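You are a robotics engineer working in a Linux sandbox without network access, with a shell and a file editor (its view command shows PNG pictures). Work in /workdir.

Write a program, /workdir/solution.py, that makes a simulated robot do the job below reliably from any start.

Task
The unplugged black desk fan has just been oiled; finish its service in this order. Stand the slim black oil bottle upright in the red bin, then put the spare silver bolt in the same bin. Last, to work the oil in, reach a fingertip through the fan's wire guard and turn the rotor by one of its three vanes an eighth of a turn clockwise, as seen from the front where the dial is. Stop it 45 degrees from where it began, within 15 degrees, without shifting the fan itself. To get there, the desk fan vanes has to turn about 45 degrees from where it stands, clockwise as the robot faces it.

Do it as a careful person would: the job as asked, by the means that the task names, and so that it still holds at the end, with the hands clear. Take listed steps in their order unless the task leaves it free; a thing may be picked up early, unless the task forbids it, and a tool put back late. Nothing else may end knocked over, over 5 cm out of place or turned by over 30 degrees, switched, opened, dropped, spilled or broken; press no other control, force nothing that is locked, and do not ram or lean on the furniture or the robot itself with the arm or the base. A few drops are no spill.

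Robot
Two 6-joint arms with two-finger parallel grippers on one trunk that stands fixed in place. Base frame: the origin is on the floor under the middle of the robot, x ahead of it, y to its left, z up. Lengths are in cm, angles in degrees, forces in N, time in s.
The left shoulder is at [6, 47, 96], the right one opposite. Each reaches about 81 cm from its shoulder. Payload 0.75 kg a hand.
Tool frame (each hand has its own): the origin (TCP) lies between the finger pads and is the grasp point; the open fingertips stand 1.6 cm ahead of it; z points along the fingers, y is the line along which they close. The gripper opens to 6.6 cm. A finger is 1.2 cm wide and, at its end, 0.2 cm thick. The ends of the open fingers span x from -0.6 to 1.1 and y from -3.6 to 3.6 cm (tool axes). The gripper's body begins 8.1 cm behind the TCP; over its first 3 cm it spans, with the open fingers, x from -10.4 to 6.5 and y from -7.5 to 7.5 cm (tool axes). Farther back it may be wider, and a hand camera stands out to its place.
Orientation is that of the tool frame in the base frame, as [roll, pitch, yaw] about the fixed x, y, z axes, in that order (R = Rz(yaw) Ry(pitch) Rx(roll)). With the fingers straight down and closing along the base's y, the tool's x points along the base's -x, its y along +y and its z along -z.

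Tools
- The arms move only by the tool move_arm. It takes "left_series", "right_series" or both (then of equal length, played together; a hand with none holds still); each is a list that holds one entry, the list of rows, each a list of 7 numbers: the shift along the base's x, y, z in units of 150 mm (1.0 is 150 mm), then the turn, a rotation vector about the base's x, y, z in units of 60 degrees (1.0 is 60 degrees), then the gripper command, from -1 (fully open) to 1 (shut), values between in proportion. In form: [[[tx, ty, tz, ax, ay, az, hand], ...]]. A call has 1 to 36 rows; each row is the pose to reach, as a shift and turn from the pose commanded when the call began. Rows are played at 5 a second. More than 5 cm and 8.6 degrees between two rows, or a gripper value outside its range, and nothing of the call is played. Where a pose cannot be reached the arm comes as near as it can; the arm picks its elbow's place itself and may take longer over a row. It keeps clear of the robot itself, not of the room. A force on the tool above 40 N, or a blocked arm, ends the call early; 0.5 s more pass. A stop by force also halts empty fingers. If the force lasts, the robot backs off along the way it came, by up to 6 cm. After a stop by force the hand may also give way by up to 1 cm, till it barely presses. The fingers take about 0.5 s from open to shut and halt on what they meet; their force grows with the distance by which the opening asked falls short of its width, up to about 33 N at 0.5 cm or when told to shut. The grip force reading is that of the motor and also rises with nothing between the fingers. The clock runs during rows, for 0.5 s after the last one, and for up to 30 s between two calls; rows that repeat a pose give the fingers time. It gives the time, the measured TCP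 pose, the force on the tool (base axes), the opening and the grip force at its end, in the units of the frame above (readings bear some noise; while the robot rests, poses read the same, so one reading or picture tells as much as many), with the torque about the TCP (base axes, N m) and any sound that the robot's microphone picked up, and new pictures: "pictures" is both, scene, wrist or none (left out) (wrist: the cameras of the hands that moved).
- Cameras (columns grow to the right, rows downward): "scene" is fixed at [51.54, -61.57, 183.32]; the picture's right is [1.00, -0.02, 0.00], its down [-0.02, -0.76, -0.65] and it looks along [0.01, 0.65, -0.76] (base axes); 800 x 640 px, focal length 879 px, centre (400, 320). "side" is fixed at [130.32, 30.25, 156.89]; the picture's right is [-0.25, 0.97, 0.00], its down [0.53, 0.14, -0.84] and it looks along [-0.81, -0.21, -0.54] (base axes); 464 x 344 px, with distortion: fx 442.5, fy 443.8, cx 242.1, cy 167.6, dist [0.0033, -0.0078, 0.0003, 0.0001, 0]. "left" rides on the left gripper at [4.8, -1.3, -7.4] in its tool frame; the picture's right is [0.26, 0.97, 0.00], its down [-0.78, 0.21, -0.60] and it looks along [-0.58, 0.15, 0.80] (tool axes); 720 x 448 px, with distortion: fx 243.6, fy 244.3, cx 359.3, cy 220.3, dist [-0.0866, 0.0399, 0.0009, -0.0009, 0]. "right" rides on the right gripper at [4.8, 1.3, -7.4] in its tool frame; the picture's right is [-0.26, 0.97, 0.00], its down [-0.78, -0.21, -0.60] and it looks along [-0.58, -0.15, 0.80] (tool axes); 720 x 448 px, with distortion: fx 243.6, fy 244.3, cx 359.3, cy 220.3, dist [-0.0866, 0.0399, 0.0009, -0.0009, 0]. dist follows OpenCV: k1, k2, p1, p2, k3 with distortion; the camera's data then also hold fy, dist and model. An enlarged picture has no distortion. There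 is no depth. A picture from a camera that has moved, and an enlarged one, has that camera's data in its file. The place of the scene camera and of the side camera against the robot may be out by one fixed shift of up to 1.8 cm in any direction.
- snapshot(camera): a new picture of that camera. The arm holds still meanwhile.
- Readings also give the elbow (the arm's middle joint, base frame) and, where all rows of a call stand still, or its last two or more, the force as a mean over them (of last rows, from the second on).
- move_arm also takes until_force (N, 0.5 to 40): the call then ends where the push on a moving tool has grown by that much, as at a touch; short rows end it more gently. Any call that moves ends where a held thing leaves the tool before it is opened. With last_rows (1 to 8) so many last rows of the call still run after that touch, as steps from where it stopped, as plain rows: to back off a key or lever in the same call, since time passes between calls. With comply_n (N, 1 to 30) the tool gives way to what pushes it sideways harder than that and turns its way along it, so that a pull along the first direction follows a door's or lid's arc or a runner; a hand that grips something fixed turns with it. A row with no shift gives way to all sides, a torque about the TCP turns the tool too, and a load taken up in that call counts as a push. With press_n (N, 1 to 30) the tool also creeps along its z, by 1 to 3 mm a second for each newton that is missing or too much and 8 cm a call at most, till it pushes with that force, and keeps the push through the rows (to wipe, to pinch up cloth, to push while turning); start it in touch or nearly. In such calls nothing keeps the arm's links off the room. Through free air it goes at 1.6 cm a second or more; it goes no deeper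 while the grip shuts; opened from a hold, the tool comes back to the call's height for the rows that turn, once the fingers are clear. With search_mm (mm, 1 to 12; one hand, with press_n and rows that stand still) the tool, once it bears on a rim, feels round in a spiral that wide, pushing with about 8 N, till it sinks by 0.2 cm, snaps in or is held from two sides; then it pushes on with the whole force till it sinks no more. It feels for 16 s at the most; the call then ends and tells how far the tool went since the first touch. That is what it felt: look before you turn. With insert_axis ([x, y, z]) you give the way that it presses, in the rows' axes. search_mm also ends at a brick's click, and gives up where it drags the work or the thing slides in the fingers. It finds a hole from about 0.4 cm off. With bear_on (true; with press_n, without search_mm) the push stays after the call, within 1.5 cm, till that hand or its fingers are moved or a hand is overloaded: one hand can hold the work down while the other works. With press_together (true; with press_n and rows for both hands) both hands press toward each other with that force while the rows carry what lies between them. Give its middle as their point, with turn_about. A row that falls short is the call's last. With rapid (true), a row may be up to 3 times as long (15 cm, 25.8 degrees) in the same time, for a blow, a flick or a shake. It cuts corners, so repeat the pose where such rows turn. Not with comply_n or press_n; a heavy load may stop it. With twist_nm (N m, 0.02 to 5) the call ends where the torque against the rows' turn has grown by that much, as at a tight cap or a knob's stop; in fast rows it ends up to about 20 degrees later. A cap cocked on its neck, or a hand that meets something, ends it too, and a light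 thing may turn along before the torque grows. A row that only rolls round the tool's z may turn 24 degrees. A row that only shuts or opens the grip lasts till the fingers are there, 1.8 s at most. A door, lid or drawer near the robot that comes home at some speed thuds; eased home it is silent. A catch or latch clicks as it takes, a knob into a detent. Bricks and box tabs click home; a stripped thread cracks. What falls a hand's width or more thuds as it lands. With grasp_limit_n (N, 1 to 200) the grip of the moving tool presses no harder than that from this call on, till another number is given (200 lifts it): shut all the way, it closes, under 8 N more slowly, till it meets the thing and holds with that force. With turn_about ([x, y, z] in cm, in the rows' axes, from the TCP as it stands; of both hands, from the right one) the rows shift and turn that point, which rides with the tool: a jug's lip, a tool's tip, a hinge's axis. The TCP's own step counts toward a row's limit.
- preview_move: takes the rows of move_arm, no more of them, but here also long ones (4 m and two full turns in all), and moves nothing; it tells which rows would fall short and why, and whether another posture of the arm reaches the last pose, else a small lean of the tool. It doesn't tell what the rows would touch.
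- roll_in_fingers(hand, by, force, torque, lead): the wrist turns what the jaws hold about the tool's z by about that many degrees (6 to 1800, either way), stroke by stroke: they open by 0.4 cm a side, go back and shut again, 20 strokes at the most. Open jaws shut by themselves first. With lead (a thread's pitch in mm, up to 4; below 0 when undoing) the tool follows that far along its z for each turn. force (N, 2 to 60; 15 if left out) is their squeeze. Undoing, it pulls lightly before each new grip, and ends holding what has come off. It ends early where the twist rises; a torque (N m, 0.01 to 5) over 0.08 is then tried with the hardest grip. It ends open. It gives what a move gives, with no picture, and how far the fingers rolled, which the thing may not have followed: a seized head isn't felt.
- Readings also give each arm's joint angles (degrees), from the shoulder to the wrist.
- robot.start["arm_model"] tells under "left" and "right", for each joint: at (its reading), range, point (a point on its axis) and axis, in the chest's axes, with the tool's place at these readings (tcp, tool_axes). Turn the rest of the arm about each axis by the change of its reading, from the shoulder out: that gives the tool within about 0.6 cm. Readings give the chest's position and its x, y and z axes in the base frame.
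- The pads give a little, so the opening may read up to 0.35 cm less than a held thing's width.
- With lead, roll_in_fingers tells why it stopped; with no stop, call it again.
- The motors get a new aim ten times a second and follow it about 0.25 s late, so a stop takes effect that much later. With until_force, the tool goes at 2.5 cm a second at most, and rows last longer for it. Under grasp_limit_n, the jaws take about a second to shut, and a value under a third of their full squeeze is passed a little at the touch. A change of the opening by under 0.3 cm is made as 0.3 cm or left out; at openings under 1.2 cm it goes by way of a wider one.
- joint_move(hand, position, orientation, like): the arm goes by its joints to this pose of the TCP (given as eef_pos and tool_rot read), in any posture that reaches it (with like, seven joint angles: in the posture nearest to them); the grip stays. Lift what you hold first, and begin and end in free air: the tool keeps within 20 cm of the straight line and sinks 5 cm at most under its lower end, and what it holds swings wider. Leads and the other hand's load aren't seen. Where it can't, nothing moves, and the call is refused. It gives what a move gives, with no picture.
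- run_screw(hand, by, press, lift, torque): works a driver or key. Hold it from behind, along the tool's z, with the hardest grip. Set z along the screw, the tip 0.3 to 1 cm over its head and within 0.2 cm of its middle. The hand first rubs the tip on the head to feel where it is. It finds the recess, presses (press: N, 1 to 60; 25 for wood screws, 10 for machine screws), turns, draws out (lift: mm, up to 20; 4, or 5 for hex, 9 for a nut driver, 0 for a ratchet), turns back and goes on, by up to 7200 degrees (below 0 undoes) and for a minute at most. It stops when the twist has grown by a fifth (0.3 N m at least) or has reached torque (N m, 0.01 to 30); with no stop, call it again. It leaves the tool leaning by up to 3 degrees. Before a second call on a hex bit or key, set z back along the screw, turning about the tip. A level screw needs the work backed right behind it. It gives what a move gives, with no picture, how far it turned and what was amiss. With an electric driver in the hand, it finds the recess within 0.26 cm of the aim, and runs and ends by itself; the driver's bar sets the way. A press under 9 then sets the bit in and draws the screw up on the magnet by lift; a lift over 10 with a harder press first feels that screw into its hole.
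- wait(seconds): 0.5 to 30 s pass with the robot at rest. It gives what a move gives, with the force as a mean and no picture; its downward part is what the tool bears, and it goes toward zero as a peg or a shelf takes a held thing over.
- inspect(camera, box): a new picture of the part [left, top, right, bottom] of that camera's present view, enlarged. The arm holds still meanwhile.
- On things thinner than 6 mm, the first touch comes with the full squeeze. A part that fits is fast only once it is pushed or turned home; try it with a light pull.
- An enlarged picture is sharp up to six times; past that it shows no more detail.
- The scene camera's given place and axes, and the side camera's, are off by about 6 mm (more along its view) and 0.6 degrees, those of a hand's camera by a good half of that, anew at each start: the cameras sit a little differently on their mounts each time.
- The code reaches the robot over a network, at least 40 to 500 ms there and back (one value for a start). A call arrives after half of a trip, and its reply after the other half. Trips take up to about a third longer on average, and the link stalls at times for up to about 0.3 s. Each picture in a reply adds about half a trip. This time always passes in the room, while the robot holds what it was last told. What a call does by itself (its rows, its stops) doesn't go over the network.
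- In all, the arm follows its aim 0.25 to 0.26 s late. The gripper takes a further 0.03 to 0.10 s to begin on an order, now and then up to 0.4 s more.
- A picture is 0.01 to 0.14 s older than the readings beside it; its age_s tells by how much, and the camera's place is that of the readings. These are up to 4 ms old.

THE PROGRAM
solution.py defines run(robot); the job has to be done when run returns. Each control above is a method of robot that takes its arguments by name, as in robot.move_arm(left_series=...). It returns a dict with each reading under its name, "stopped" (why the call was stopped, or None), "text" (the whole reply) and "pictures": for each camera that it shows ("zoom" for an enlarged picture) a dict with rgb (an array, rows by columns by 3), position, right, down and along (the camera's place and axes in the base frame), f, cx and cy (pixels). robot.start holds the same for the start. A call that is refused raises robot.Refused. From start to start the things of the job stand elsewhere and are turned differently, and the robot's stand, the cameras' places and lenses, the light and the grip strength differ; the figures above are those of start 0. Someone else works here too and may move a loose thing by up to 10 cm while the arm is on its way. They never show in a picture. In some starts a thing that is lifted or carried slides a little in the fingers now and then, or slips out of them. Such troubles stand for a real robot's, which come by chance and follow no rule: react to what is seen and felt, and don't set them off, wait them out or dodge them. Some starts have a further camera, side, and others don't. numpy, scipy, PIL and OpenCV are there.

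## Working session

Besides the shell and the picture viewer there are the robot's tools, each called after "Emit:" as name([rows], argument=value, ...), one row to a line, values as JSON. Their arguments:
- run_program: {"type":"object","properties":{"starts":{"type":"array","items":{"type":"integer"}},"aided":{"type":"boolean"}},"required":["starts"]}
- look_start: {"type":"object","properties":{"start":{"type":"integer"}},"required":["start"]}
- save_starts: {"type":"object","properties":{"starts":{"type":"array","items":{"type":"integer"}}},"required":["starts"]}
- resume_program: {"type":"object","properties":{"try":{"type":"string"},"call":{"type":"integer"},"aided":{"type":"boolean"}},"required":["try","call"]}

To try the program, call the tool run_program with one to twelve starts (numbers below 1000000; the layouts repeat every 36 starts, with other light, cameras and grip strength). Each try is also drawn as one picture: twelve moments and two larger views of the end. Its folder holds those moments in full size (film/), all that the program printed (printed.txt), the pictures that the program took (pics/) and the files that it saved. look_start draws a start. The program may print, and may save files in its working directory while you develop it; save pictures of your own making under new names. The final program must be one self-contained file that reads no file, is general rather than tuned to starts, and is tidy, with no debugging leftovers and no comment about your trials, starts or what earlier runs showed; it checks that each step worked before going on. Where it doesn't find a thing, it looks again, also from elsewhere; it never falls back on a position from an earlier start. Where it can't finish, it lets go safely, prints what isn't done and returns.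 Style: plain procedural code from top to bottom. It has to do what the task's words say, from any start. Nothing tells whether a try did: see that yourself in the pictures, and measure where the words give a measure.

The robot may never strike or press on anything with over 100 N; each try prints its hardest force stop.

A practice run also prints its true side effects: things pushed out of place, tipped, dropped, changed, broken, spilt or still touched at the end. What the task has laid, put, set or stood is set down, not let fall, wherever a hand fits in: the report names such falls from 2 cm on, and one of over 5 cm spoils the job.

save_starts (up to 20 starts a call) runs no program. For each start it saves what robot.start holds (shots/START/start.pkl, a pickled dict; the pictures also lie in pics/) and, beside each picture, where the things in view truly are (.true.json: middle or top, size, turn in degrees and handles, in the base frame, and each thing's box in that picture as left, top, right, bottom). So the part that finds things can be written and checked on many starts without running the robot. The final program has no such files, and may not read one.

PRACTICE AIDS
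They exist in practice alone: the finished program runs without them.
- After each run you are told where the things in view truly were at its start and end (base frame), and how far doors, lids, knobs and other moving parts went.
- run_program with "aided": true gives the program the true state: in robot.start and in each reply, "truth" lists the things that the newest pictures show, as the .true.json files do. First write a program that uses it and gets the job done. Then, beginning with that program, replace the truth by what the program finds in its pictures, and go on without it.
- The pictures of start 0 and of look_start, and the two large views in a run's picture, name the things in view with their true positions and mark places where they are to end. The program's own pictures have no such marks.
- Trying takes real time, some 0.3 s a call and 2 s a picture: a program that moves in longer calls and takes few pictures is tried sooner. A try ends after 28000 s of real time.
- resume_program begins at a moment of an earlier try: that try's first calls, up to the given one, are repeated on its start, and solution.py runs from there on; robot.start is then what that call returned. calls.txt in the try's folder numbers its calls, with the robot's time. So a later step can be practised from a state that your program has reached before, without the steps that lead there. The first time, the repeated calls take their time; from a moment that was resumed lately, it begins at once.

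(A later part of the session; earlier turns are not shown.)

```bash
cd /workdir && ls -la . src dev | head -100
```

```text
.:
total 120
drwxr-xr-x 10 agent agent  4096 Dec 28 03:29 .
drwxr-xr-x 22 root  root   4096 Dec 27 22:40 ..
drwxr-xr-x  2 agent agent  4096 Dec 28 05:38 __pycache__
drwxr-xr-x  2 agent agent  4096 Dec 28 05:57 dev
-rwxr-xr-x  1 agent agent   179 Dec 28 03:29 mk.sh
-rw-r--r--  1 agent agent   568 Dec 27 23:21 mont.py
-rw-r--r--  1 agent agent   489 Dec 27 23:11 ov.py
drwxr-xr-x  2 agent agent  4096 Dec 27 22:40 pics
drwxr-xr-x 37 agent agent  4096 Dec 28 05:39 runs
drwxr-xr-x 22 agent agent  4096 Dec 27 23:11 shots
-rw-r--r--  1 agent agent 58653 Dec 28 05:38 solution.py
drwxr-xr-x  2 agent agent  4096 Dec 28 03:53 src
drwxr-xr-x  3 agent agent  4096 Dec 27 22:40 start0
-rw-r--r--  1 agent agent   655 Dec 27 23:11 tr.py
drwxr-xr-x  2 agent agent  4096 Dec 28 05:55 v

dev:
total 268
drwxr-xr-x  2 agent agent 4096 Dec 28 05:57 .
drwxr-xr-x 10 agent agent 4096 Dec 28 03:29 ..
-rw-r--r--  1 agent agent  678 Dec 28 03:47 b1.py
-rw-r--r--  1 agent agent 2630 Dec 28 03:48 b2.py
-rw-r--r--  1 agent agent  743 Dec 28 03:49 b3.py
-rw-r--r--  1 agent agent  719 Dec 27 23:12 e1.py
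-rw-r--r--  1 agent agent 1859 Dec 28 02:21 e10.py
-rw-r--r--  1 agent agent 1151 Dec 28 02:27 e11.py
-rw-r--r--  1 agent agent 1526 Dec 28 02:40 e12.py
-rw-r--r--  1 agent agent  938 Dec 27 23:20 e2.py
-rw-r--r--  1 agent agent 1098 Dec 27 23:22 e3.py
-rw-r--r--  1 agent agent 1089 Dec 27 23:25 e4.py
-rw-r--r--  1 agent agent 1057 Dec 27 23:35 e5.py
-rw-r--r--  1 agent agent 1877 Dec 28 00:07 e6.py
-rw-r--r--  1 agent agent 2326 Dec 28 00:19 e7.py
-rw-r--r--  1 agent agent 1933 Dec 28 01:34 e8.py
-rw-r--r--  1 agent agent 1790 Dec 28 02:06 e9.py
-rw-r--r--  1 agent agent  279 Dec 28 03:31 ed.py
-rw-r--r--  1 agent agent 1619 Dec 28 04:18 env.py
-rw-r--r--  1 agent agent  841 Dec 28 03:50 f4.py
-rw-r--r--  1 agent agent  517 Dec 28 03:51 f5.py
-rw-r--r--  1 agent agent 3020 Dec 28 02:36 fan1.py
-rw-r--r--  1 agent agent  895 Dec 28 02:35 fan2.py
-rw-r--r--  1 agent agent 2856 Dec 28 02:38 fan3.py
-rw-r--r--  1 agent agent 1202 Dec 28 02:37 fanX.pkl
-rw-r--r--  1 agent agent 1244 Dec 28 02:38 fanX3.pkl
-rw-r--r--  1 agent agent  316 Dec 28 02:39 fing.pkl
-rw-r--r--  1 agent agent 1198 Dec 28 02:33 fing1.py
-rw-r--r--  1 agent agent 2109 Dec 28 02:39 fing2.py
-rw-r--r--  1 agent agent  577 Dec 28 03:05 g1.py
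-rw-r--r--  1 agent agent  246 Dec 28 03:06 g2.py
-rw-r--r--  1 agent agent  725 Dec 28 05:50 k1.py
-rw-r--r--  1 agent agent 2239 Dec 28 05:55 k2.py
-rw-r--r--  1 agent agent 3038 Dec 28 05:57 k3.py
-rw-r--r--  1 agent agent  608 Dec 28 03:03 lay.py
-rw-r--r--  1 agent agent 3848 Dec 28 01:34 lib0.py
-rw-r--r--  1 agent agent 1130 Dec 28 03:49 look.py
-rw-r--r--  1 agent agent  628 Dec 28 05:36 look2.py
-rw-r--r--  1 agent agent 2935 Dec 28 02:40 models.py
-rw-r--r--  1 agent agent 1604 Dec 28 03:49 p1.py
-rw-r--r--  1 agent agent  771 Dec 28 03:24 p2.py
-rw-r--r--  1 agent agent 1306 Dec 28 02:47 plot.py
-rw-r--r--  1 agent agent 1533 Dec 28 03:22 q1.py
-rw-r--r--  1 agent agent  571 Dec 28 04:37 q2.py
-rw-r--r--  1 agent agent  438 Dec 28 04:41 q3.py
-rw-r--r--  1 agent agent 2973 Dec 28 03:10 shape.py
-rw-r--r--  1 agent agent  824 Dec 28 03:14 sv.py
-rw-r--r--  1 agent agent  709 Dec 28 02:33 t1.py
-rw-r--r--  1 agent agent  219 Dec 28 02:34 t2.py
-rw-r--r--  1 agent agent  601 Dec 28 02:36 t3.py
-rw-r--r--  1 agent agent 1344 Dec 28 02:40 t4.py
-rw-r--r--  1 agent agent 1211 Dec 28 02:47 t5.py
-rw-r--r--  1 agent agent  364 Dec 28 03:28 t6.py
-rw-r--r--  1 agent agent  229 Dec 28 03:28 t7.py
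-rw-r--r--  1 agent agent  449 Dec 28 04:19 t8.py
-rw-r--r--  1 agent agent 4651 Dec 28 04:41 trace.py
-rw-r--r--  1 agent agent  524 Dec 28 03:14 tri.py
-rw-r--r--  1 agent agent 1273 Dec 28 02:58 vane1.py
-rw-r--r--  1 agent agent 6544 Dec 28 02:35 vis0.py
-rw-r--r--  1 agent agent 2393 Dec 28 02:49 x13.py
-rw-r--r--  1 agent agent 1346 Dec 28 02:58 x14.py
-rw-r--r--  1 agent agent 1967 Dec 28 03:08 x15.py
-rw-r--r--  1 agent agent 1418 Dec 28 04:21 x16.py
-rw-r--r--  1 agent agent 2165 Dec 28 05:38 x17.py
-rw-r--r--  1 agent agent  993 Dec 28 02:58 xlib.py

src:
total 84
drwxr-xr-x  2 agent agent  4096 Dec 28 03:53 .
drwxr-xr-x 10 agent agent  4096 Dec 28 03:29 ..
-rw-r--r--  1 agent agent  2999 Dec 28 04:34 a_geom.py
-rw-r--r--  1 agent agent  5807 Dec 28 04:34 b_arm.py
-rw-r--r--  1 agent agent  6036 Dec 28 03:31 c_cam.py
-rw-r--r--  1 agent agent  3239 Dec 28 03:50 d_fan.py
-rw-r--r--  1 agent agent  7746 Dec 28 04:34 e_things.py
-rw-r--r--  1 agent agent 10619 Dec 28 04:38 f_plan.py
-rw-r--r--  1 agent agent  5220 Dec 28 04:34 g_look.py
-rw-r--r--  1 agent agent  9552 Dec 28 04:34 h_carry.py
-rw-r--r--  1 agent agent  4589 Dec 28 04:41 i_rotor.py
```

```bash
cd /workdir && cat src/a_geom.py src/b_arm.py src/c_cam.py
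```

```text
"""Finish the service of the desk fan: bottle into the bin, bolt into the bin, rotor turned by 45 degrees.

Lengths are in cm and angles in degrees. A pose is a pair (position, rotation matrix).
"""
import cv2
import numpy as np
from scipy.spatial.transform import Rotation

X, Y, Z = np.eye(3)
OPEN = 6.6


class Trouble(Exception):
    """A step cannot be finished."""


# ---------------------------------------------------------------- geometry

def norm(v):
    return np.linalg.norm(v, axis=-1)


def unit(v):
    v = np.asarray(v, float)
    return v / norm(v)[..., None]


def sind(a):
    return np.sin(np.radians(a))


def cosd(a):
    return np.cos(np.radians(a))


def angle(y, x):
    return np.degrees(np.arctan2(y, x))


def wrap(a, period=360):
    return (a + period / 2) % period - period / 2


def turn(vector):
    """Rotation matrices of rotation vectors."""
    vector = np.asarray(vector, float)
    return Rotation.from_rotvec(vector.reshape(-1, 3), degrees=True).as_matrix().reshape(*vector.shape, 3)


def about(axis, a):
    return turn(np.multiply.outer(a, axis))


def turn_vector(R):
    return Rotation.from_matrix(R).as_rotvec(degrees=True)


def heading(a):
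    return np.stack([cosd(a), sind(a), 0 * np.asarray(a)], -1)


def segment(a, b, count):
    """Points along a straight edge, and its direction at each."""
    a, b = np.array(a, float), np.array(b, float)
    return a + (np.arange(count)[:, None] + 0.5) / count * (b - a), np.tile(unit(b - a), (count, 1))


def joined(parts):
    return [np.concatenate(column) for column in zip(*parts)]


def placed(points, p, R):
    """Points of a thing's own frame at one or many poses."""
    return points @ np.swapaxes(R, -1, -2) + p[..., None, :]


def raised(pose, up):
    return pose[0] + np.multiply.outer(up, Z + 0 * pose[0]), pose[1]


def search(cost, middle, span, count, rounds=40, promise=None):
    """Parameters within 'span' of 'middle' that have the least cost, and that cost (differential evolution).
    With a quick measure of 'promise', it begins from the best of ten times as many guesses."""
    random = np.random.default_rng(0)
    low, high = np.subtract(middle, span), np.add(middle, span)
    x = random.uniform(low, high, (10 * count if promise else count, len(low)))
    if promise:
        x = x[np.argsort(-np.concatenate([promise(x[k:k + 10000]) for k in range(0, len(x), 10000)]))[:count]]
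    x[0] = middle
    costs = np.concatenate([cost(x[k:k + 1000]) for k in range(0, count, 1000)])
    for _ in range(rounds):
        order = np.argsort(costs)[:100]
        x, costs = x[order], costs[order]
        leader, a, b = (x[random.integers(top, size=len(x))] for top in (15, len(x), len(x)))
        trial = np.clip(x + random.uniform(0.3, 0.9, (len(x), 1)) * (leader - x + a - b), low, high)
        trial_costs = cost(trial)
        better = trial_costs < costs
        x[better], costs[better] = trial[better], trial_costs[better]
    return x[np.argmin(costs)], costs.min()


# ---------------------------------------------------------------- arms

def tool_reading(reply, hand):
    return (np.array(reply[hand + "_eef_pos"], float),
            Rotation.from_euler("xyz", reply[hand + "_tool_rot"], degrees=True).as_matrix())


def make_arm(start, hand):
    """An arm's dimensions and its state. 'lag' is how far each joint rests from its aim after rising and falling."""
    model = start["arm_model"][hand]
    point = np.array(model["point"])
    upper = point[3] - point[1]
    sign = np.sign(model["axis"][0][2])
    signs = np.array([sign, 1, 1, sign, 1, sign])
    arm = dict(hand=hand, shoulder=point[1] + start["chest position"], upper=norm(upper),
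               fore=norm(point[5] - point[3]), tool=norm(model["tcp"] - point[5]),
               crank=angle(np.hypot(*upper[:2]) * np.sign(upper[0]), upper[2]) - model["at"][1],
               limits=np.sort(np.delete(model["range"], 2, 0) * signs[:, None]).T,
               lag=np.array([[-0.16, 0, 0.2, -0.2, 0.05, -0.22], [0.16, 2.3, 1.25, 0.2, 0.55, 0.22]]),
               way=np.zeros(6), q=np.delete(model["at"], 2) * signs, opening=start[hand + "_width"])
    take_reading(arm, start)
    arm["aim"] = arm["q"]
    return arm


def take_reading(arm, reply):
    arm["reply"] = reply
    arm["picture"] = reply["pictures"].get(arm["hand"])
    arm["pose"] = tool_reading(reply, arm["hand"])
    arm["width"] = reply[arm["hand"] + "_width"]
    arm["q"] = inverse(arm, *arm["pose"], np.sign(reply[arm["hand"] + "_joint angles"][5]))


def linkage(arm, q):
    """Elbow, wrist, tool point and tool rotation at joint angles q."""
    waist = about(Z, q[..., 0])
    fore = waist @ about(Y, q[..., 1] + q[..., 2])
    elbow = arm["shoulder"] + arm["upper"] * (waist @ about(Y, q[..., 1] + arm["crank"]))[..., 2]
    wrist = elbow + arm["fore"] * fore[..., 2]
    R = fore @ about(Z, q[..., 3]) @ about(Y, q[..., 4]) @ about(Z, q[..., 5])
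    return elbow, wrist, wrist + arm["tool"] * R[..., 2], R


def inverse(arm, p, R, branch=1):
    """Joint angles for tool poses, elbow up. Beyond reach the elbow comes out bent the wrong way."""
    d = p - arm["tool"] * R[..., 2] - arm["shoulder"]
    a, b = arm["upper"], arm["fore"]
    short = ((a + b) ** 2 - norm(d) ** 2) / (2 * a * b)
    bend = np.sign(short) * np.degrees(np.arccos(np.maximum(1 - np.abs(short), -1)))
    waist = angle(d[..., 1], d[..., 0])
    lean = angle(norm(d[..., :2]), d[..., 2]) - angle(b * sind(bend), a + b * cosd(bend))
    W = np.swapaxes(about(Z, waist) @ about(Y, lean + bend), -1, -2) @ R
    return np.stack([waist, lean - arm["crank"], bend + arm["crank"],
                     angle(branch * W[..., 1, 2], branch * W[..., 0, 2]),
                     branch * np.degrees(np.arccos(np.clip(W[..., 2, 2], -1, 1))),
                     angle(branch * W[..., 2, 1], -branch * W[..., 2, 0])], -1)


def joint_margin(arm, q):
    """Degrees left to the joint limits, to a straight elbow and to a straight wrist."""
    to_limit = np.minimum(q - arm["limits"][0], arm["limits"][1] - q).min(-1) - 4
    return np.minimum(to_limit, np.minimum(q[..., 2] - arm["crank"] - 26, q[..., 4] - 10))


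def play(robot, arm, path, opening=None, hold=0, look=False, learn=0.7, ease=False):
    """Run through a list of joint angles, aiming past each joint's dead band so that the tool gets there."""
    hand, before = arm["hand"], arm["q"]
    arm["opening"] = arm["opening"] if opening is None else opening
    aims, way, last = [arm["aim"]], np.zeros(6), arm["q"]
    lag = arm["lag"].mean(0) if ease else arm["q"] - arm["aim"]
    for q in path:
        moves = np.abs(q - last) > 0.04
        way = np.where(moves, np.sign(q - last), way)
        lag = np.where(way > 0, arm["lag"][0], np.where(way < 0, arm["lag"][1], lag))
        last = np.where(moves, q, last)
        _, _, p, R = linkage(arm, np.array([aims[-1], last - lag]))
        count = int(max(norm(p[1] - p[0]) / 4, norm(turn_vector(R[1] @ R[0].T)) / 7.5)) + 1
        aims += list(np.linspace(aims[-1], last - lag, count + 1)[1:])
    aims += [aims[-1]] * hold
    for first in range(0, len(aims) - 1, 36):
        _, _, p, R = linkage(arm, np.array(aims[first:first + 37]))
        grip = np.full(len(p) - 1, np.clip(1 - 2 * arm["opening"] / OPEN, -1, 1))
        rows = np.column_stack([(p[1:] - p[0]) / 15, turn_vector(R[1:] @ R[0].T) / 60, grip])
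        options = {"pictures": "wrist"} if look and first + 37 >= len(aims) else {}
        reply = robot.move_arm(**{hand + "_series": [rows.tolist()]}, **options)
        take_reading(arm, reply)
        if reply["stopped"] or "out of reach" in reply["text"]:
            arm["aim"], arm["way"] = arm["q"] - arm["lag"].mean(0), np.zeros(6)
            return False
    arm["aim"] = aims[-1]
    miss = np.clip(arm["q"] - last, -1.5, 1.5) * np.abs(way)
    reversed_nearby = (way * arm["way"] < 0) & (np.abs(arm["q"] - before).max() < 6)
    arm["lag"] += learn * miss * [(way > 0) | ~reversed_nearby, (way < 0) | ~reversed_nearby]
    arm["lag"][1] = np.maximum(arm["lag"][1], arm["lag"][0] + 0.1)
    arm["way"] = np.where(way != 0, way, arm["way"])
    return True


def straight(arm, start, goal, step):
    """Joint angles along the straight way between two tool poses."""
    shift, swing = goal[0] - start[0], turn_vector(goal[1] @ start[1].T)
    count = int(max(norm(shift) / step, norm(swing) / (2.5 * step))) + 1
    share = np.arange(1, count + 1)[:, None] / count
    return inverse(arm, start[0] + share * shift, turn(share * swing) @ start[1])


def move(robot, arm, goal, step=2.0, **options):
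    """Go straight to a tool pose. Friction alone can cause a stop by force, so the move is taken up once more."""
    return any(play(robot, arm, straight(arm, arm["pose"], goal, step), **options) for _ in range(2))


# ---------------------------------------------------------------- cameras and edge fitting

AXES = ("right", "down", "along")
BINS = 12


def project(picture, points):
    d = np.asarray(points, float) - picture["position"]
    depth = np.maximum(d @ picture["along"], 0.3)
    x, y = d @ picture["right"] / depth, d @ picture["down"] / depth
    k1, k2, p1, p2, _ = picture.get("dist", np.zeros(5))
    r = np.minimum(x * x + y * y, 4)
    radial = 1 + k1 * r + k2 * r * r
    x, y = x * radial + 2 * p1 * x * y + p2 * (r + 2 * x * x), y * radial + p1 * (r + 2 * y * y) + 2 * p2 * x * y
    return np.stack([picture["f"] * x + picture["cx"], picture.get("fy", picture["f"]) * y + picture["cy"]], -1)


def carried(camera, p, R):
    """The camera after its frame has been turned by R and shifted by p."""
    return {**camera, "position": R @ camera["position"] + p, **{k: R @ camera[k] for k in AXES}}


def edge_maps(rgb, mask):
    """Edge strength, freed of contrast, in one map for each direction."""
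    image = cv2.GaussianBlur(np.sqrt(rgb.astype(np.float32) + 4), (0, 0), 0.7)
    gx, gy = cv2.Sobel(image, -1, 1, 0) / 8, cv2.Sobel(image, -1, 0, 1) / 8
    xx, yy, xy = (gx * gx).mean(2), (gy * gy).mean(2), (gx * gy).mean(2)
    energy = xx + yy + 1e-9
    strength = mask * energy / (cv2.GaussianBlur(energy, (0, 0), 2.5) + 4 * np.percentile(energy, 20) + 0.002)
    return [(strength * (0.5 + 0.5 * ((xx - yy) * cosd(a) + 2 * xy * sind(a)) / energy) ** 6).astype(np.float32)
            for a in np.arange(BINS) * 360 / BINS]


def edge_field(maps, blur):
    around = (2 * int(3 * blur + 4) + 1,) * 2
    field = np.array([cv2.GaussianBlur(m, (0, 0), blur) - 0.6 * cv2.blur(m, around) for m in maps])
    field[:, [0, -1]] = 0
    return field * np.float32(np.hypot(blur, 1))


def edge_response(field, pixels, normals):
    height = field.shape[1]
    layer = np.round(angle(normals[..., 1], normals[..., 0]) * BINS / 180) % BINS
    u, v = pixels[..., 0] - 0.5, np.clip(pixels[..., 1] - 0.5, 0, height - 1) + layer * height
    return cv2.remap(field.reshape(BINS * height, -1), u.astype(np.float32), v.astype(np.float32), cv2.INTER_LINEAR)


def edge_pixels(picture, points, tangents):
    pixels = project(picture, points)
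    along = unit(project(picture, points + 0.01 * tangents) - pixels + 1e-12)
    return pixels, along[..., ::-1] * [-1, 1]


def fit_edges(picture, model, spread, blurs, starts=100, mask=1):
    """Parameters, near zero by 'spread', that lay model(parameters) = (points, tangents, weights) on the edges."""
    spread, size = np.array(spread, float), len(spread)
    trials = np.random.default_rng(0).normal(size=(starts, size))
    trials[0] = best = np.zeros(size)
    maps = edge_maps(picture["rgb"], mask)
    for blur in blurs:
        field = edge_field(maps, blur)
        points, tangents, weights = model(best * spread)
        pixels, normals = edge_pixels(picture, points, tangents)
        slope = np.stack([100 * (project(picture, model((best + 0.01 * e) * spread)[0]) - pixels)
                          for e in np.eye(size)], -1)
        across = np.einsum("pk,pkn->pn", normals, slope)
        products = (across[:, :, None] * across[:, None]).reshape(len(points), -1)
        prior = weights.sum() / 300
        for _ in range(10):
            places = pixels + ((trials - best) @ slope.reshape(-1, size).T).reshape(len(trials), -1, 2)
            here, ahead, behind = [weights * edge_response(field, places + k * normals, normals) for k in (0, 0.5, -0.5)]
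            curvature = ((np.maximum(here, 0) + 0.03 * weights) @ products).reshape(-1, size, size) / (blur * blur + 1)
            pull = (ahead - behind) @ across - prior * trials
            trials = trials + np.linalg.solve(curvature + prior * np.eye(size), pull[..., None])[..., 0]
        scores = here.sum(1) - 0.5 * prior * (trials ** 2).sum(1)
        trials = trials[np.argsort(-scores)[:max(3, len(trials) // 3)]]
        best = trials[0]
    return best * spread, scores.max() / weights.sum()


# ---------------------------------------------------------------- hand cameras

FINGER_EDGES = [((0.81, 0, 1.6), (-0.16, 0, 1.57), 12), ((0.81, 0.18, 1.6), (1.7, 2.08, -2.72), 30),
                ((-0.16, -0.02, 1.57), (-2.41, 0.62, -4.72), 30), ((0.2, 0.17, -0.15), (-1.7, 0.7, -5.55), 15),
                ((-1.7, 0.7, -5.55), (0.28, 0.73, -5.53), 10), ((0.2, 0.17, -0.15), (0.8, 0.49, -3.22), 10)]
FINGER_HULLS = [[(1, -0.2, 1.8), (-0.3, -0.2, 1.8), (1, 0.3, 1.8), (-2.8, 0.4, -5.5), (2.1, 2.7, -3.7),
                 (2.1, 0.5, -3.7), (-2, 3, -5.5)],
                [(2.1, 2.7, -3.7), (2.1, 0.5, -3.7), (3.3, 0.6, -4.6), (3.3, 3, -4.6), (3.3, 0.6, -6), (2.5, 3, -6),
                 (-2.8, 0.4, -5.5), (-2, 3, -6)]]


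def calibrate(arm, picture):
    """Find the hand camera's true place on the tool from the fingers in its picture; returns how well they fit."""
    p, R = arm["pose"]
    camera = carried(picture, -R.T @ p, R.T)
    points, tangents = joined([segment(*edge) for edge in FINGER_EDGES])
    points = points + Y * arm["width"] / 2
    points, tangents = [np.r_[v, v * [1, -1, 1]] for v in (points, tangents)]
    eye = camera["position"]

    def model(x):
        return (points - eye) @ turn(x[:3]).T + eye + x[3:], tangents, np.ones(len(points))

    x, score = fit_edges(camera, model, [0.35, 0.35, 0.35, 0.4, 0.3, 0.45], (8, 4, 2, 1))
    back = turn(-x[:3])
    arm["mount"] = {"position": eye - back @ x[3:], **{k: back @ camera[k] for k in AXES}}
    return score


def hand_view(arm):
    """A hand camera's picture with its calibrated place, and a mask of what the fingers leave free."""
    camera = {**arm["picture"], **arm["mount"]}
    free = np.ones(camera["rgb"].shape[:2], np.uint8)
    for hull in FINGER_HULLS:
        for side in (-1, 1):
            outline = project(camera, (hull + Y * arm["width"] / 2) * [1, side, 1])
            cv2.fillConvexPoly(free, cv2.convexHull(outline.astype(np.int32)), 0)
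    return {**carried(camera, *arm["pose"]), "free": free}
```

```bash
cd /workdir && cat src/d_fan.py src/e_things.py
```

```text
# ---------------------------------------------------------------- the fan
# Its frame lies in the middle of the guard's rim, with x along the shaft, away from the dial.
# Angles round the shaft count anticlockwise from the right, as seen from the front.

def outward(a):
    return np.stack([0 * np.asarray(a), -cosd(a), sind(a)], -1)


def guard_edges():
    """Badge, middle ring, rim and wires: points, tangents, facing, weights and half widths."""
    parts = []
    a = np.arange(0, 360, 2.5)
    for x, r, half, facing, weight in ((-4.44, 3.95, 0, (-1, 0), 1), (-3.81, 8.45, 0, (-1, 0.15), 2),
                                       (0, 13.23, 0.3, (-0.6, 1), 2)):
        parts.append((x * X + r * outward(a), outward(a + 90), unit(facing[0] * X + facing[1] * outward(a)),
                      np.full(len(a), weight), half * (-1) ** np.arange(len(a))))
    wire = [(-4.23, 4.15), (-3.72, 8.5), (-3.54, 9.9), (-3.18, 10.9), (-2.35, 11.87), (-1.48, 12.43), (-0.5, 12.76)]
    a = np.arange(0, 360, 7.5)
    for first, second, count in zip(wire, wire[1:], (4, 1, 1, 1, 1, 1)):
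        for (x, r), (dx, dr) in zip(*segment(first, second, count)):
            parts.append((x * X + r * outward(a), dx * X + dr * outward(a), dx * outward(a) - dr * X,
                          np.full(len(a), 1.4 if count == 1 else 1), 0 * a))
    return joined(parts)


def fit_guard(view, fan, pivot, spread, blurs, starts):
    """The fan's pose in a picture, from a guess that is right to 'spread' (degrees about the pivot, cm)."""
    points, tangents, facing, weights, half = guard_edges()
    points, tangents = points @ fan[1].T + fan[0], tangents @ fan[1].T
    to_eye = unit(view["position"] - points)
    weights = weights * np.clip(((facing @ fan[1].T * to_eye).sum(1) + 0.05) / 0.3, 0, 1)
    points = points + half[:, None] * unit(np.cross(tangents, to_eye))
    middle = np.array(view["rgb"].shape[1::-1]) / 2
    seen = (weights > 0) & (np.abs(project(view, points) - middle) < middle + 20).all(1) & (to_eye @ view["along"] < -0.3)
    if seen.sum() < 30:
        return fan, 0
    points, tangents, weights = points[seen] - pivot, tangents[seen], weights[seen]

    def model(x):
        return points @ turn(x[:3]).T + pivot + x[3:], tangents @ turn(x[:3]).T, weights

    x, score = fit_edges(view, model, np.repeat(spread, 3), blurs, starts, view.get("free", 1))
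    return (turn(x[:3]) @ (fan[0] - pivot) + pivot + x[3:], turn(x[:3]) @ fan[1]), score


def vane_angle(view, fan):
    """Where a vane's middle stands, from -60 to 60 degrees, and how much darker the vanes are than the gaps."""
    trials = np.arange(-60, 60.0)
    a, r = np.mgrid[-58:60:4, 6.5:10.6:1].reshape(2, -1)
    around = trials[:, None, None] + np.c_[[0, 120, 240]] + a
    points = np.clip(a / 17, -1.75, 1.75)[:, None] * X + r[:, None] * outward(around)
    dark = -np.log(cv2.blur(cv2.erode(view["rgb"].mean(2).astype(np.float32), np.ones((3, 3))), (3, 3)) + 15)
    dark[view["free"] == 0] = np.nan
    values = np.ma.masked_invalid(sample(dark, project(view, placed(points, *fan))))
    contrast = (values[..., np.abs(a) < 29].mean(2) - values[..., np.abs(a) > 29].mean(2)).mean(1).filled(0)
    return trials[np.argmax(contrast)], contrast.max()


# ---------------------------------------------------------------- finding the things
# Bottle and bolt have their frames in their middles, with z toward cap and head.
# The frames of the bin and of the fan's foot lie on the table.

TABLE, TABLE_FRONT = 85.0, 48.5
BIN = np.array([5.7, 7.95, 5.9])
BIN_MOUTH = BIN * [(1, -1, 1), (1, 1, 1), (-1, 1, 1), (-1, -1, 1), (1, -1, 0.53), (-1, -1, 0.53)]
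BOTTLE_HULL = np.concatenate([r * heading(np.arange(0, 360, 45)) + h * Z for h, r in ((-6.7, 2), (3.5, 2), (6.7, 1.1))])
LYING = about(Y, 90)


def turned_outline(profile, spacing):
    """Edges of a round thing that is seen from its x side: points, and the normals of the two faces at each."""
    parts = []
    for (h0, r0), (h1, r1) in zip(profile, profile[1:]):
        for a in (-90, 90):
            points, _ = segment(r0 * heading(a) + h0 * Z, r1 * heading(a) + h1 * Z, int((h1 - h0) / spacing + 0.5))
            parts.append((points, *(0 * points + heading(a + k) for k in (-45, 45))))
    for (h, r), end in ((profile[0], -Z), (profile[-1], Z)):
        ring = heading(np.arange(0, 360, 360 / (2 * np.ceil(4 * r / spacing + 1))))
        parts.append((r * ring + h * Z, ring, 0 * ring + end))
    return joined(parts)


def bin_outline():
    """The same for the bin, whose last wall is lower."""
    corners = np.array([(1, -1, 0), (1, 1, 0), (-1, 1, 0), (-1, -1, 0)]) * BIN
    faces, parts = np.array([X, Y, -X, -Y]), []
    for k, height in enumerate((BIN[2], BIN[2], BIN[2], 3.15)):
        a, b = corners[k - 4], corners[k - 3]
        for first, second, other in ((a, b, -Z), (a + height * Z, b + height * Z, Z), (a, a + BIN[2] * Z, faces[k - 1])):
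            points, _ = segment(first, second, int(norm(second - first) / 1.4))
            parts.append((points, 0 * points + faces[k], 0 * points + other))
    return joined(parts)


def bolt_outline():
    """The same for the parts of the bolt that shine: the ridge of the shank and the top of the head. Here x is up."""
    parts = []
    for first, second, count, normal in (((0.3, 0.36, -2.8), (0.3, 0.36, 2.1), 7, Y), ((0.3, 0, -2.9), (0.3, 0.2, -2.9), 2, -Z),
                                         ((0.85, 0.5, 2.35), (0.85, 0.5, 2.8), 2, Y), ((0.85, 0, 2.9), (0.85, 0.4, 2.9), 2, Z)):
        points, _ = segment(first, second, count)
        parts += [(points * mirror, *(0 * points + normal * mirror + k * X for k in (-99, 99))) for mirror in (1, 1 - 2 * Y)]
    return joined(parts)


# For each thing: its outline, the colour inside, the colour that must not be outside, and how far off to probe.
SHAPES = {
    "bottle": (turned_outline([(-6.5, 1.75), (2.5, 1.75), (3.5, 1.55), (4.8, 0.93), (6.5, 0.93)], 0.7),
               "black", "black", (0.12, 0.35, 0.9)),
    "bolt": (bolt_outline(), "silver", "foreign", (0.15, 0.36)),
    "bolt in bin": (bolt_outline(), "light", "light", (0.15, 0.36)),
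    "bin": (bin_outline(), "red", "red", (0.2, 0.6, 1.6)),
    "foot": (turned_outline([(0, 10.2), (0.8, 10.2)], 2.5), "black", "black", (0.2, 0.7, 2.0))}


def sample(image, pixels):
    """Values of an image at pixels; not a number outside it."""
    flat = (pixels.reshape(len(pixels), -1, 2) - 0.5).astype(np.float32)
    values = cv2.remap(image, flat, None, cv2.INTER_LINEAR, borderValue=[np.nan] * 4)
    return values.reshape(*pixels.shape[:-1], *image.shape[2:])


def colour_maps(view):
    """How black, red and silver each pixel is, judged against the colour of the table."""
    if "colours" not in view:
        image = cv2.GaussianBlur(view["rgb"].astype(np.float32), (0, 0), 0.7)
        image[view.get("free", 1) == 0] = np.nan
        grid = np.mgrid[TABLE_FRONT:75:1, -45:35:1, TABLE:TABLE + 1].reshape(3, 1, -1).transpose(1, 2, 0)
        top = sample(image, project(view, grid))[0]
        top = top[np.isfinite(top[:, 1])]
        bright = top[np.argsort(top[:, 1])][len(top) * 6 // 10:len(top) * 9 // 10]
        r, g, b = np.moveaxis(image / (bright.mean(0) if len(bright) else 150), -1, 0).astype(np.float32)
        red = np.clip(((r - g) / (r + g + 0.1) - 0.08) / 0.35, 0, 1)
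        black = np.clip((1 - np.sqrt(np.maximum(r, g))) / 0.6, 0, 1)
        silver = np.clip((np.minimum(r, b) - g) / 0.09, 0, 1) * np.clip(3 * g - 1, 0, 1)
        view["colours"] = dict(red=red, black=black, silver=silver, light=np.clip(2 * g - 0.6, 0, 1),
                               foreign=np.maximum(np.maximum(silver, red), 2 * black - 0.8))
    return view["colours"]


def outline_score(view, name, p, R):
    """For many poses, by how much the thing's colour is stronger inside its outline than outside, less a threshold."""
    (points, first, second), *colours, depths = SHAPES[name]
    if name != "bin":
        side = unit(np.cross(R[..., 2], Z if "bolt" in name else view["position"] - p) + 1e-9)
        R = np.stack([np.cross(side, R[..., 2]), side, R[..., 2]], -1)
    eye = np.einsum("nk,nkj->nj", view["position"] - p, R)
    rim = (eye @ first.T - (points * first).sum(1)) * (eye @ second.T - (points * second).sum(1)) < 0
    share = rim / rim.sum(1, keepdims=True).clip(1)
    steps = np.multiply.outer(depths, unit(first + second))
    inside, outside = (sample(colour_maps(view)[colour], project(view, placed(probes.reshape(-1, 3), p, R)))
                       for colour, probes in zip(colours, (points - steps, points + steps)))
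    contrast = (inside - outside).reshape(len(p), len(depths), -1)
    seen = (np.isfinite(contrast).mean(1) * share).sum(1)
    return (np.nan_to_num(contrast - 0.2).mean(1) * share).sum(1) - np.maximum(0.4 - seen, 0)


def fit_thing(view, name, pose, span, count):
    """The best pose within 'span' (x and y, z, turn about z, tilt) of a guess, and its score."""
    def poses(x):
        return pose[0] + x[:, :3], turn(x[:, [4, 5, 5]] * [1, 1, 0]) @ about(Z, x[:, 3]) @ pose[1]

    def cost(x):
        return (x / span) ** 2 @ [0.005, 0.005, 0.015, 0.005, 0.015, 0.015] - outline_score(view, name, *poses(x))

    def shine(x):
        core = project(view, placed(np.outer([-2, 0, 2], Z), *poses(x)) + 0.3 * Z)
        return np.nan_to_num(sample(colour_maps(view)[SHAPES[name][1]], core)).sum(1)

    span = np.r_[np.broadcast_to(span[0], 2), span[1:], span[-1]]
    x, least = search(cost, np.zeros(6), span, count, promise=shine if "bolt" in name else None)
    return tuple(v[0] for v in poses(x[None])), -least


def masked(view, points, inside):
    """The view cut down to what lies inside, or outside, the outline round some points."""
    hull = np.zeros(view["rgb"].shape[:2], np.uint8)
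    cv2.fillConvexPoly(hull, cv2.convexHull(project(view, points).astype(np.int32)), 1)
    return {**view, "colours": {k: np.where(hull == inside, v, np.float32("nan")) for k, v in colour_maps(view).items()}}


def levelled(name, pose):
    """The pose as it would be at rest on a level table, and how high its origin then lies."""
    R = pose[1]
    if name in RODS and R[2, 2] < 0.7:
        return (pose[0], about(Z, angle(R[1, 2], R[0, 2])) @ LYING), RODS[name]["radius"]
    return (pose[0], about(Z, angle(R[1, 0], R[0, 0]))), STANDING if name == "bottle" else 0


def in_bin(world, name):
    return name in world and (np.abs((world[name][0] - world["bin"][0]) @ world["bin"][1]) < BIN)[:2].all()


def refit(view, world, name, span, count=800):
    """Fit a thing again near where it is thought to be."""
    pose, shape = levelled(name, world[name])[0], name
    if name == "bolt" and in_bin(world, name):
        view, shape = masked(view, placed(BIN_MOUTH, *world["bin"]), True), "bolt in bin"
    if shape in ("bin", "bolt in bin") and "bottle" in world:
        view = masked(view, placed(BOTTLE_HULL, *world["bottle"]), False)
    return fit_thing(view, shape, pose, span, count)
```

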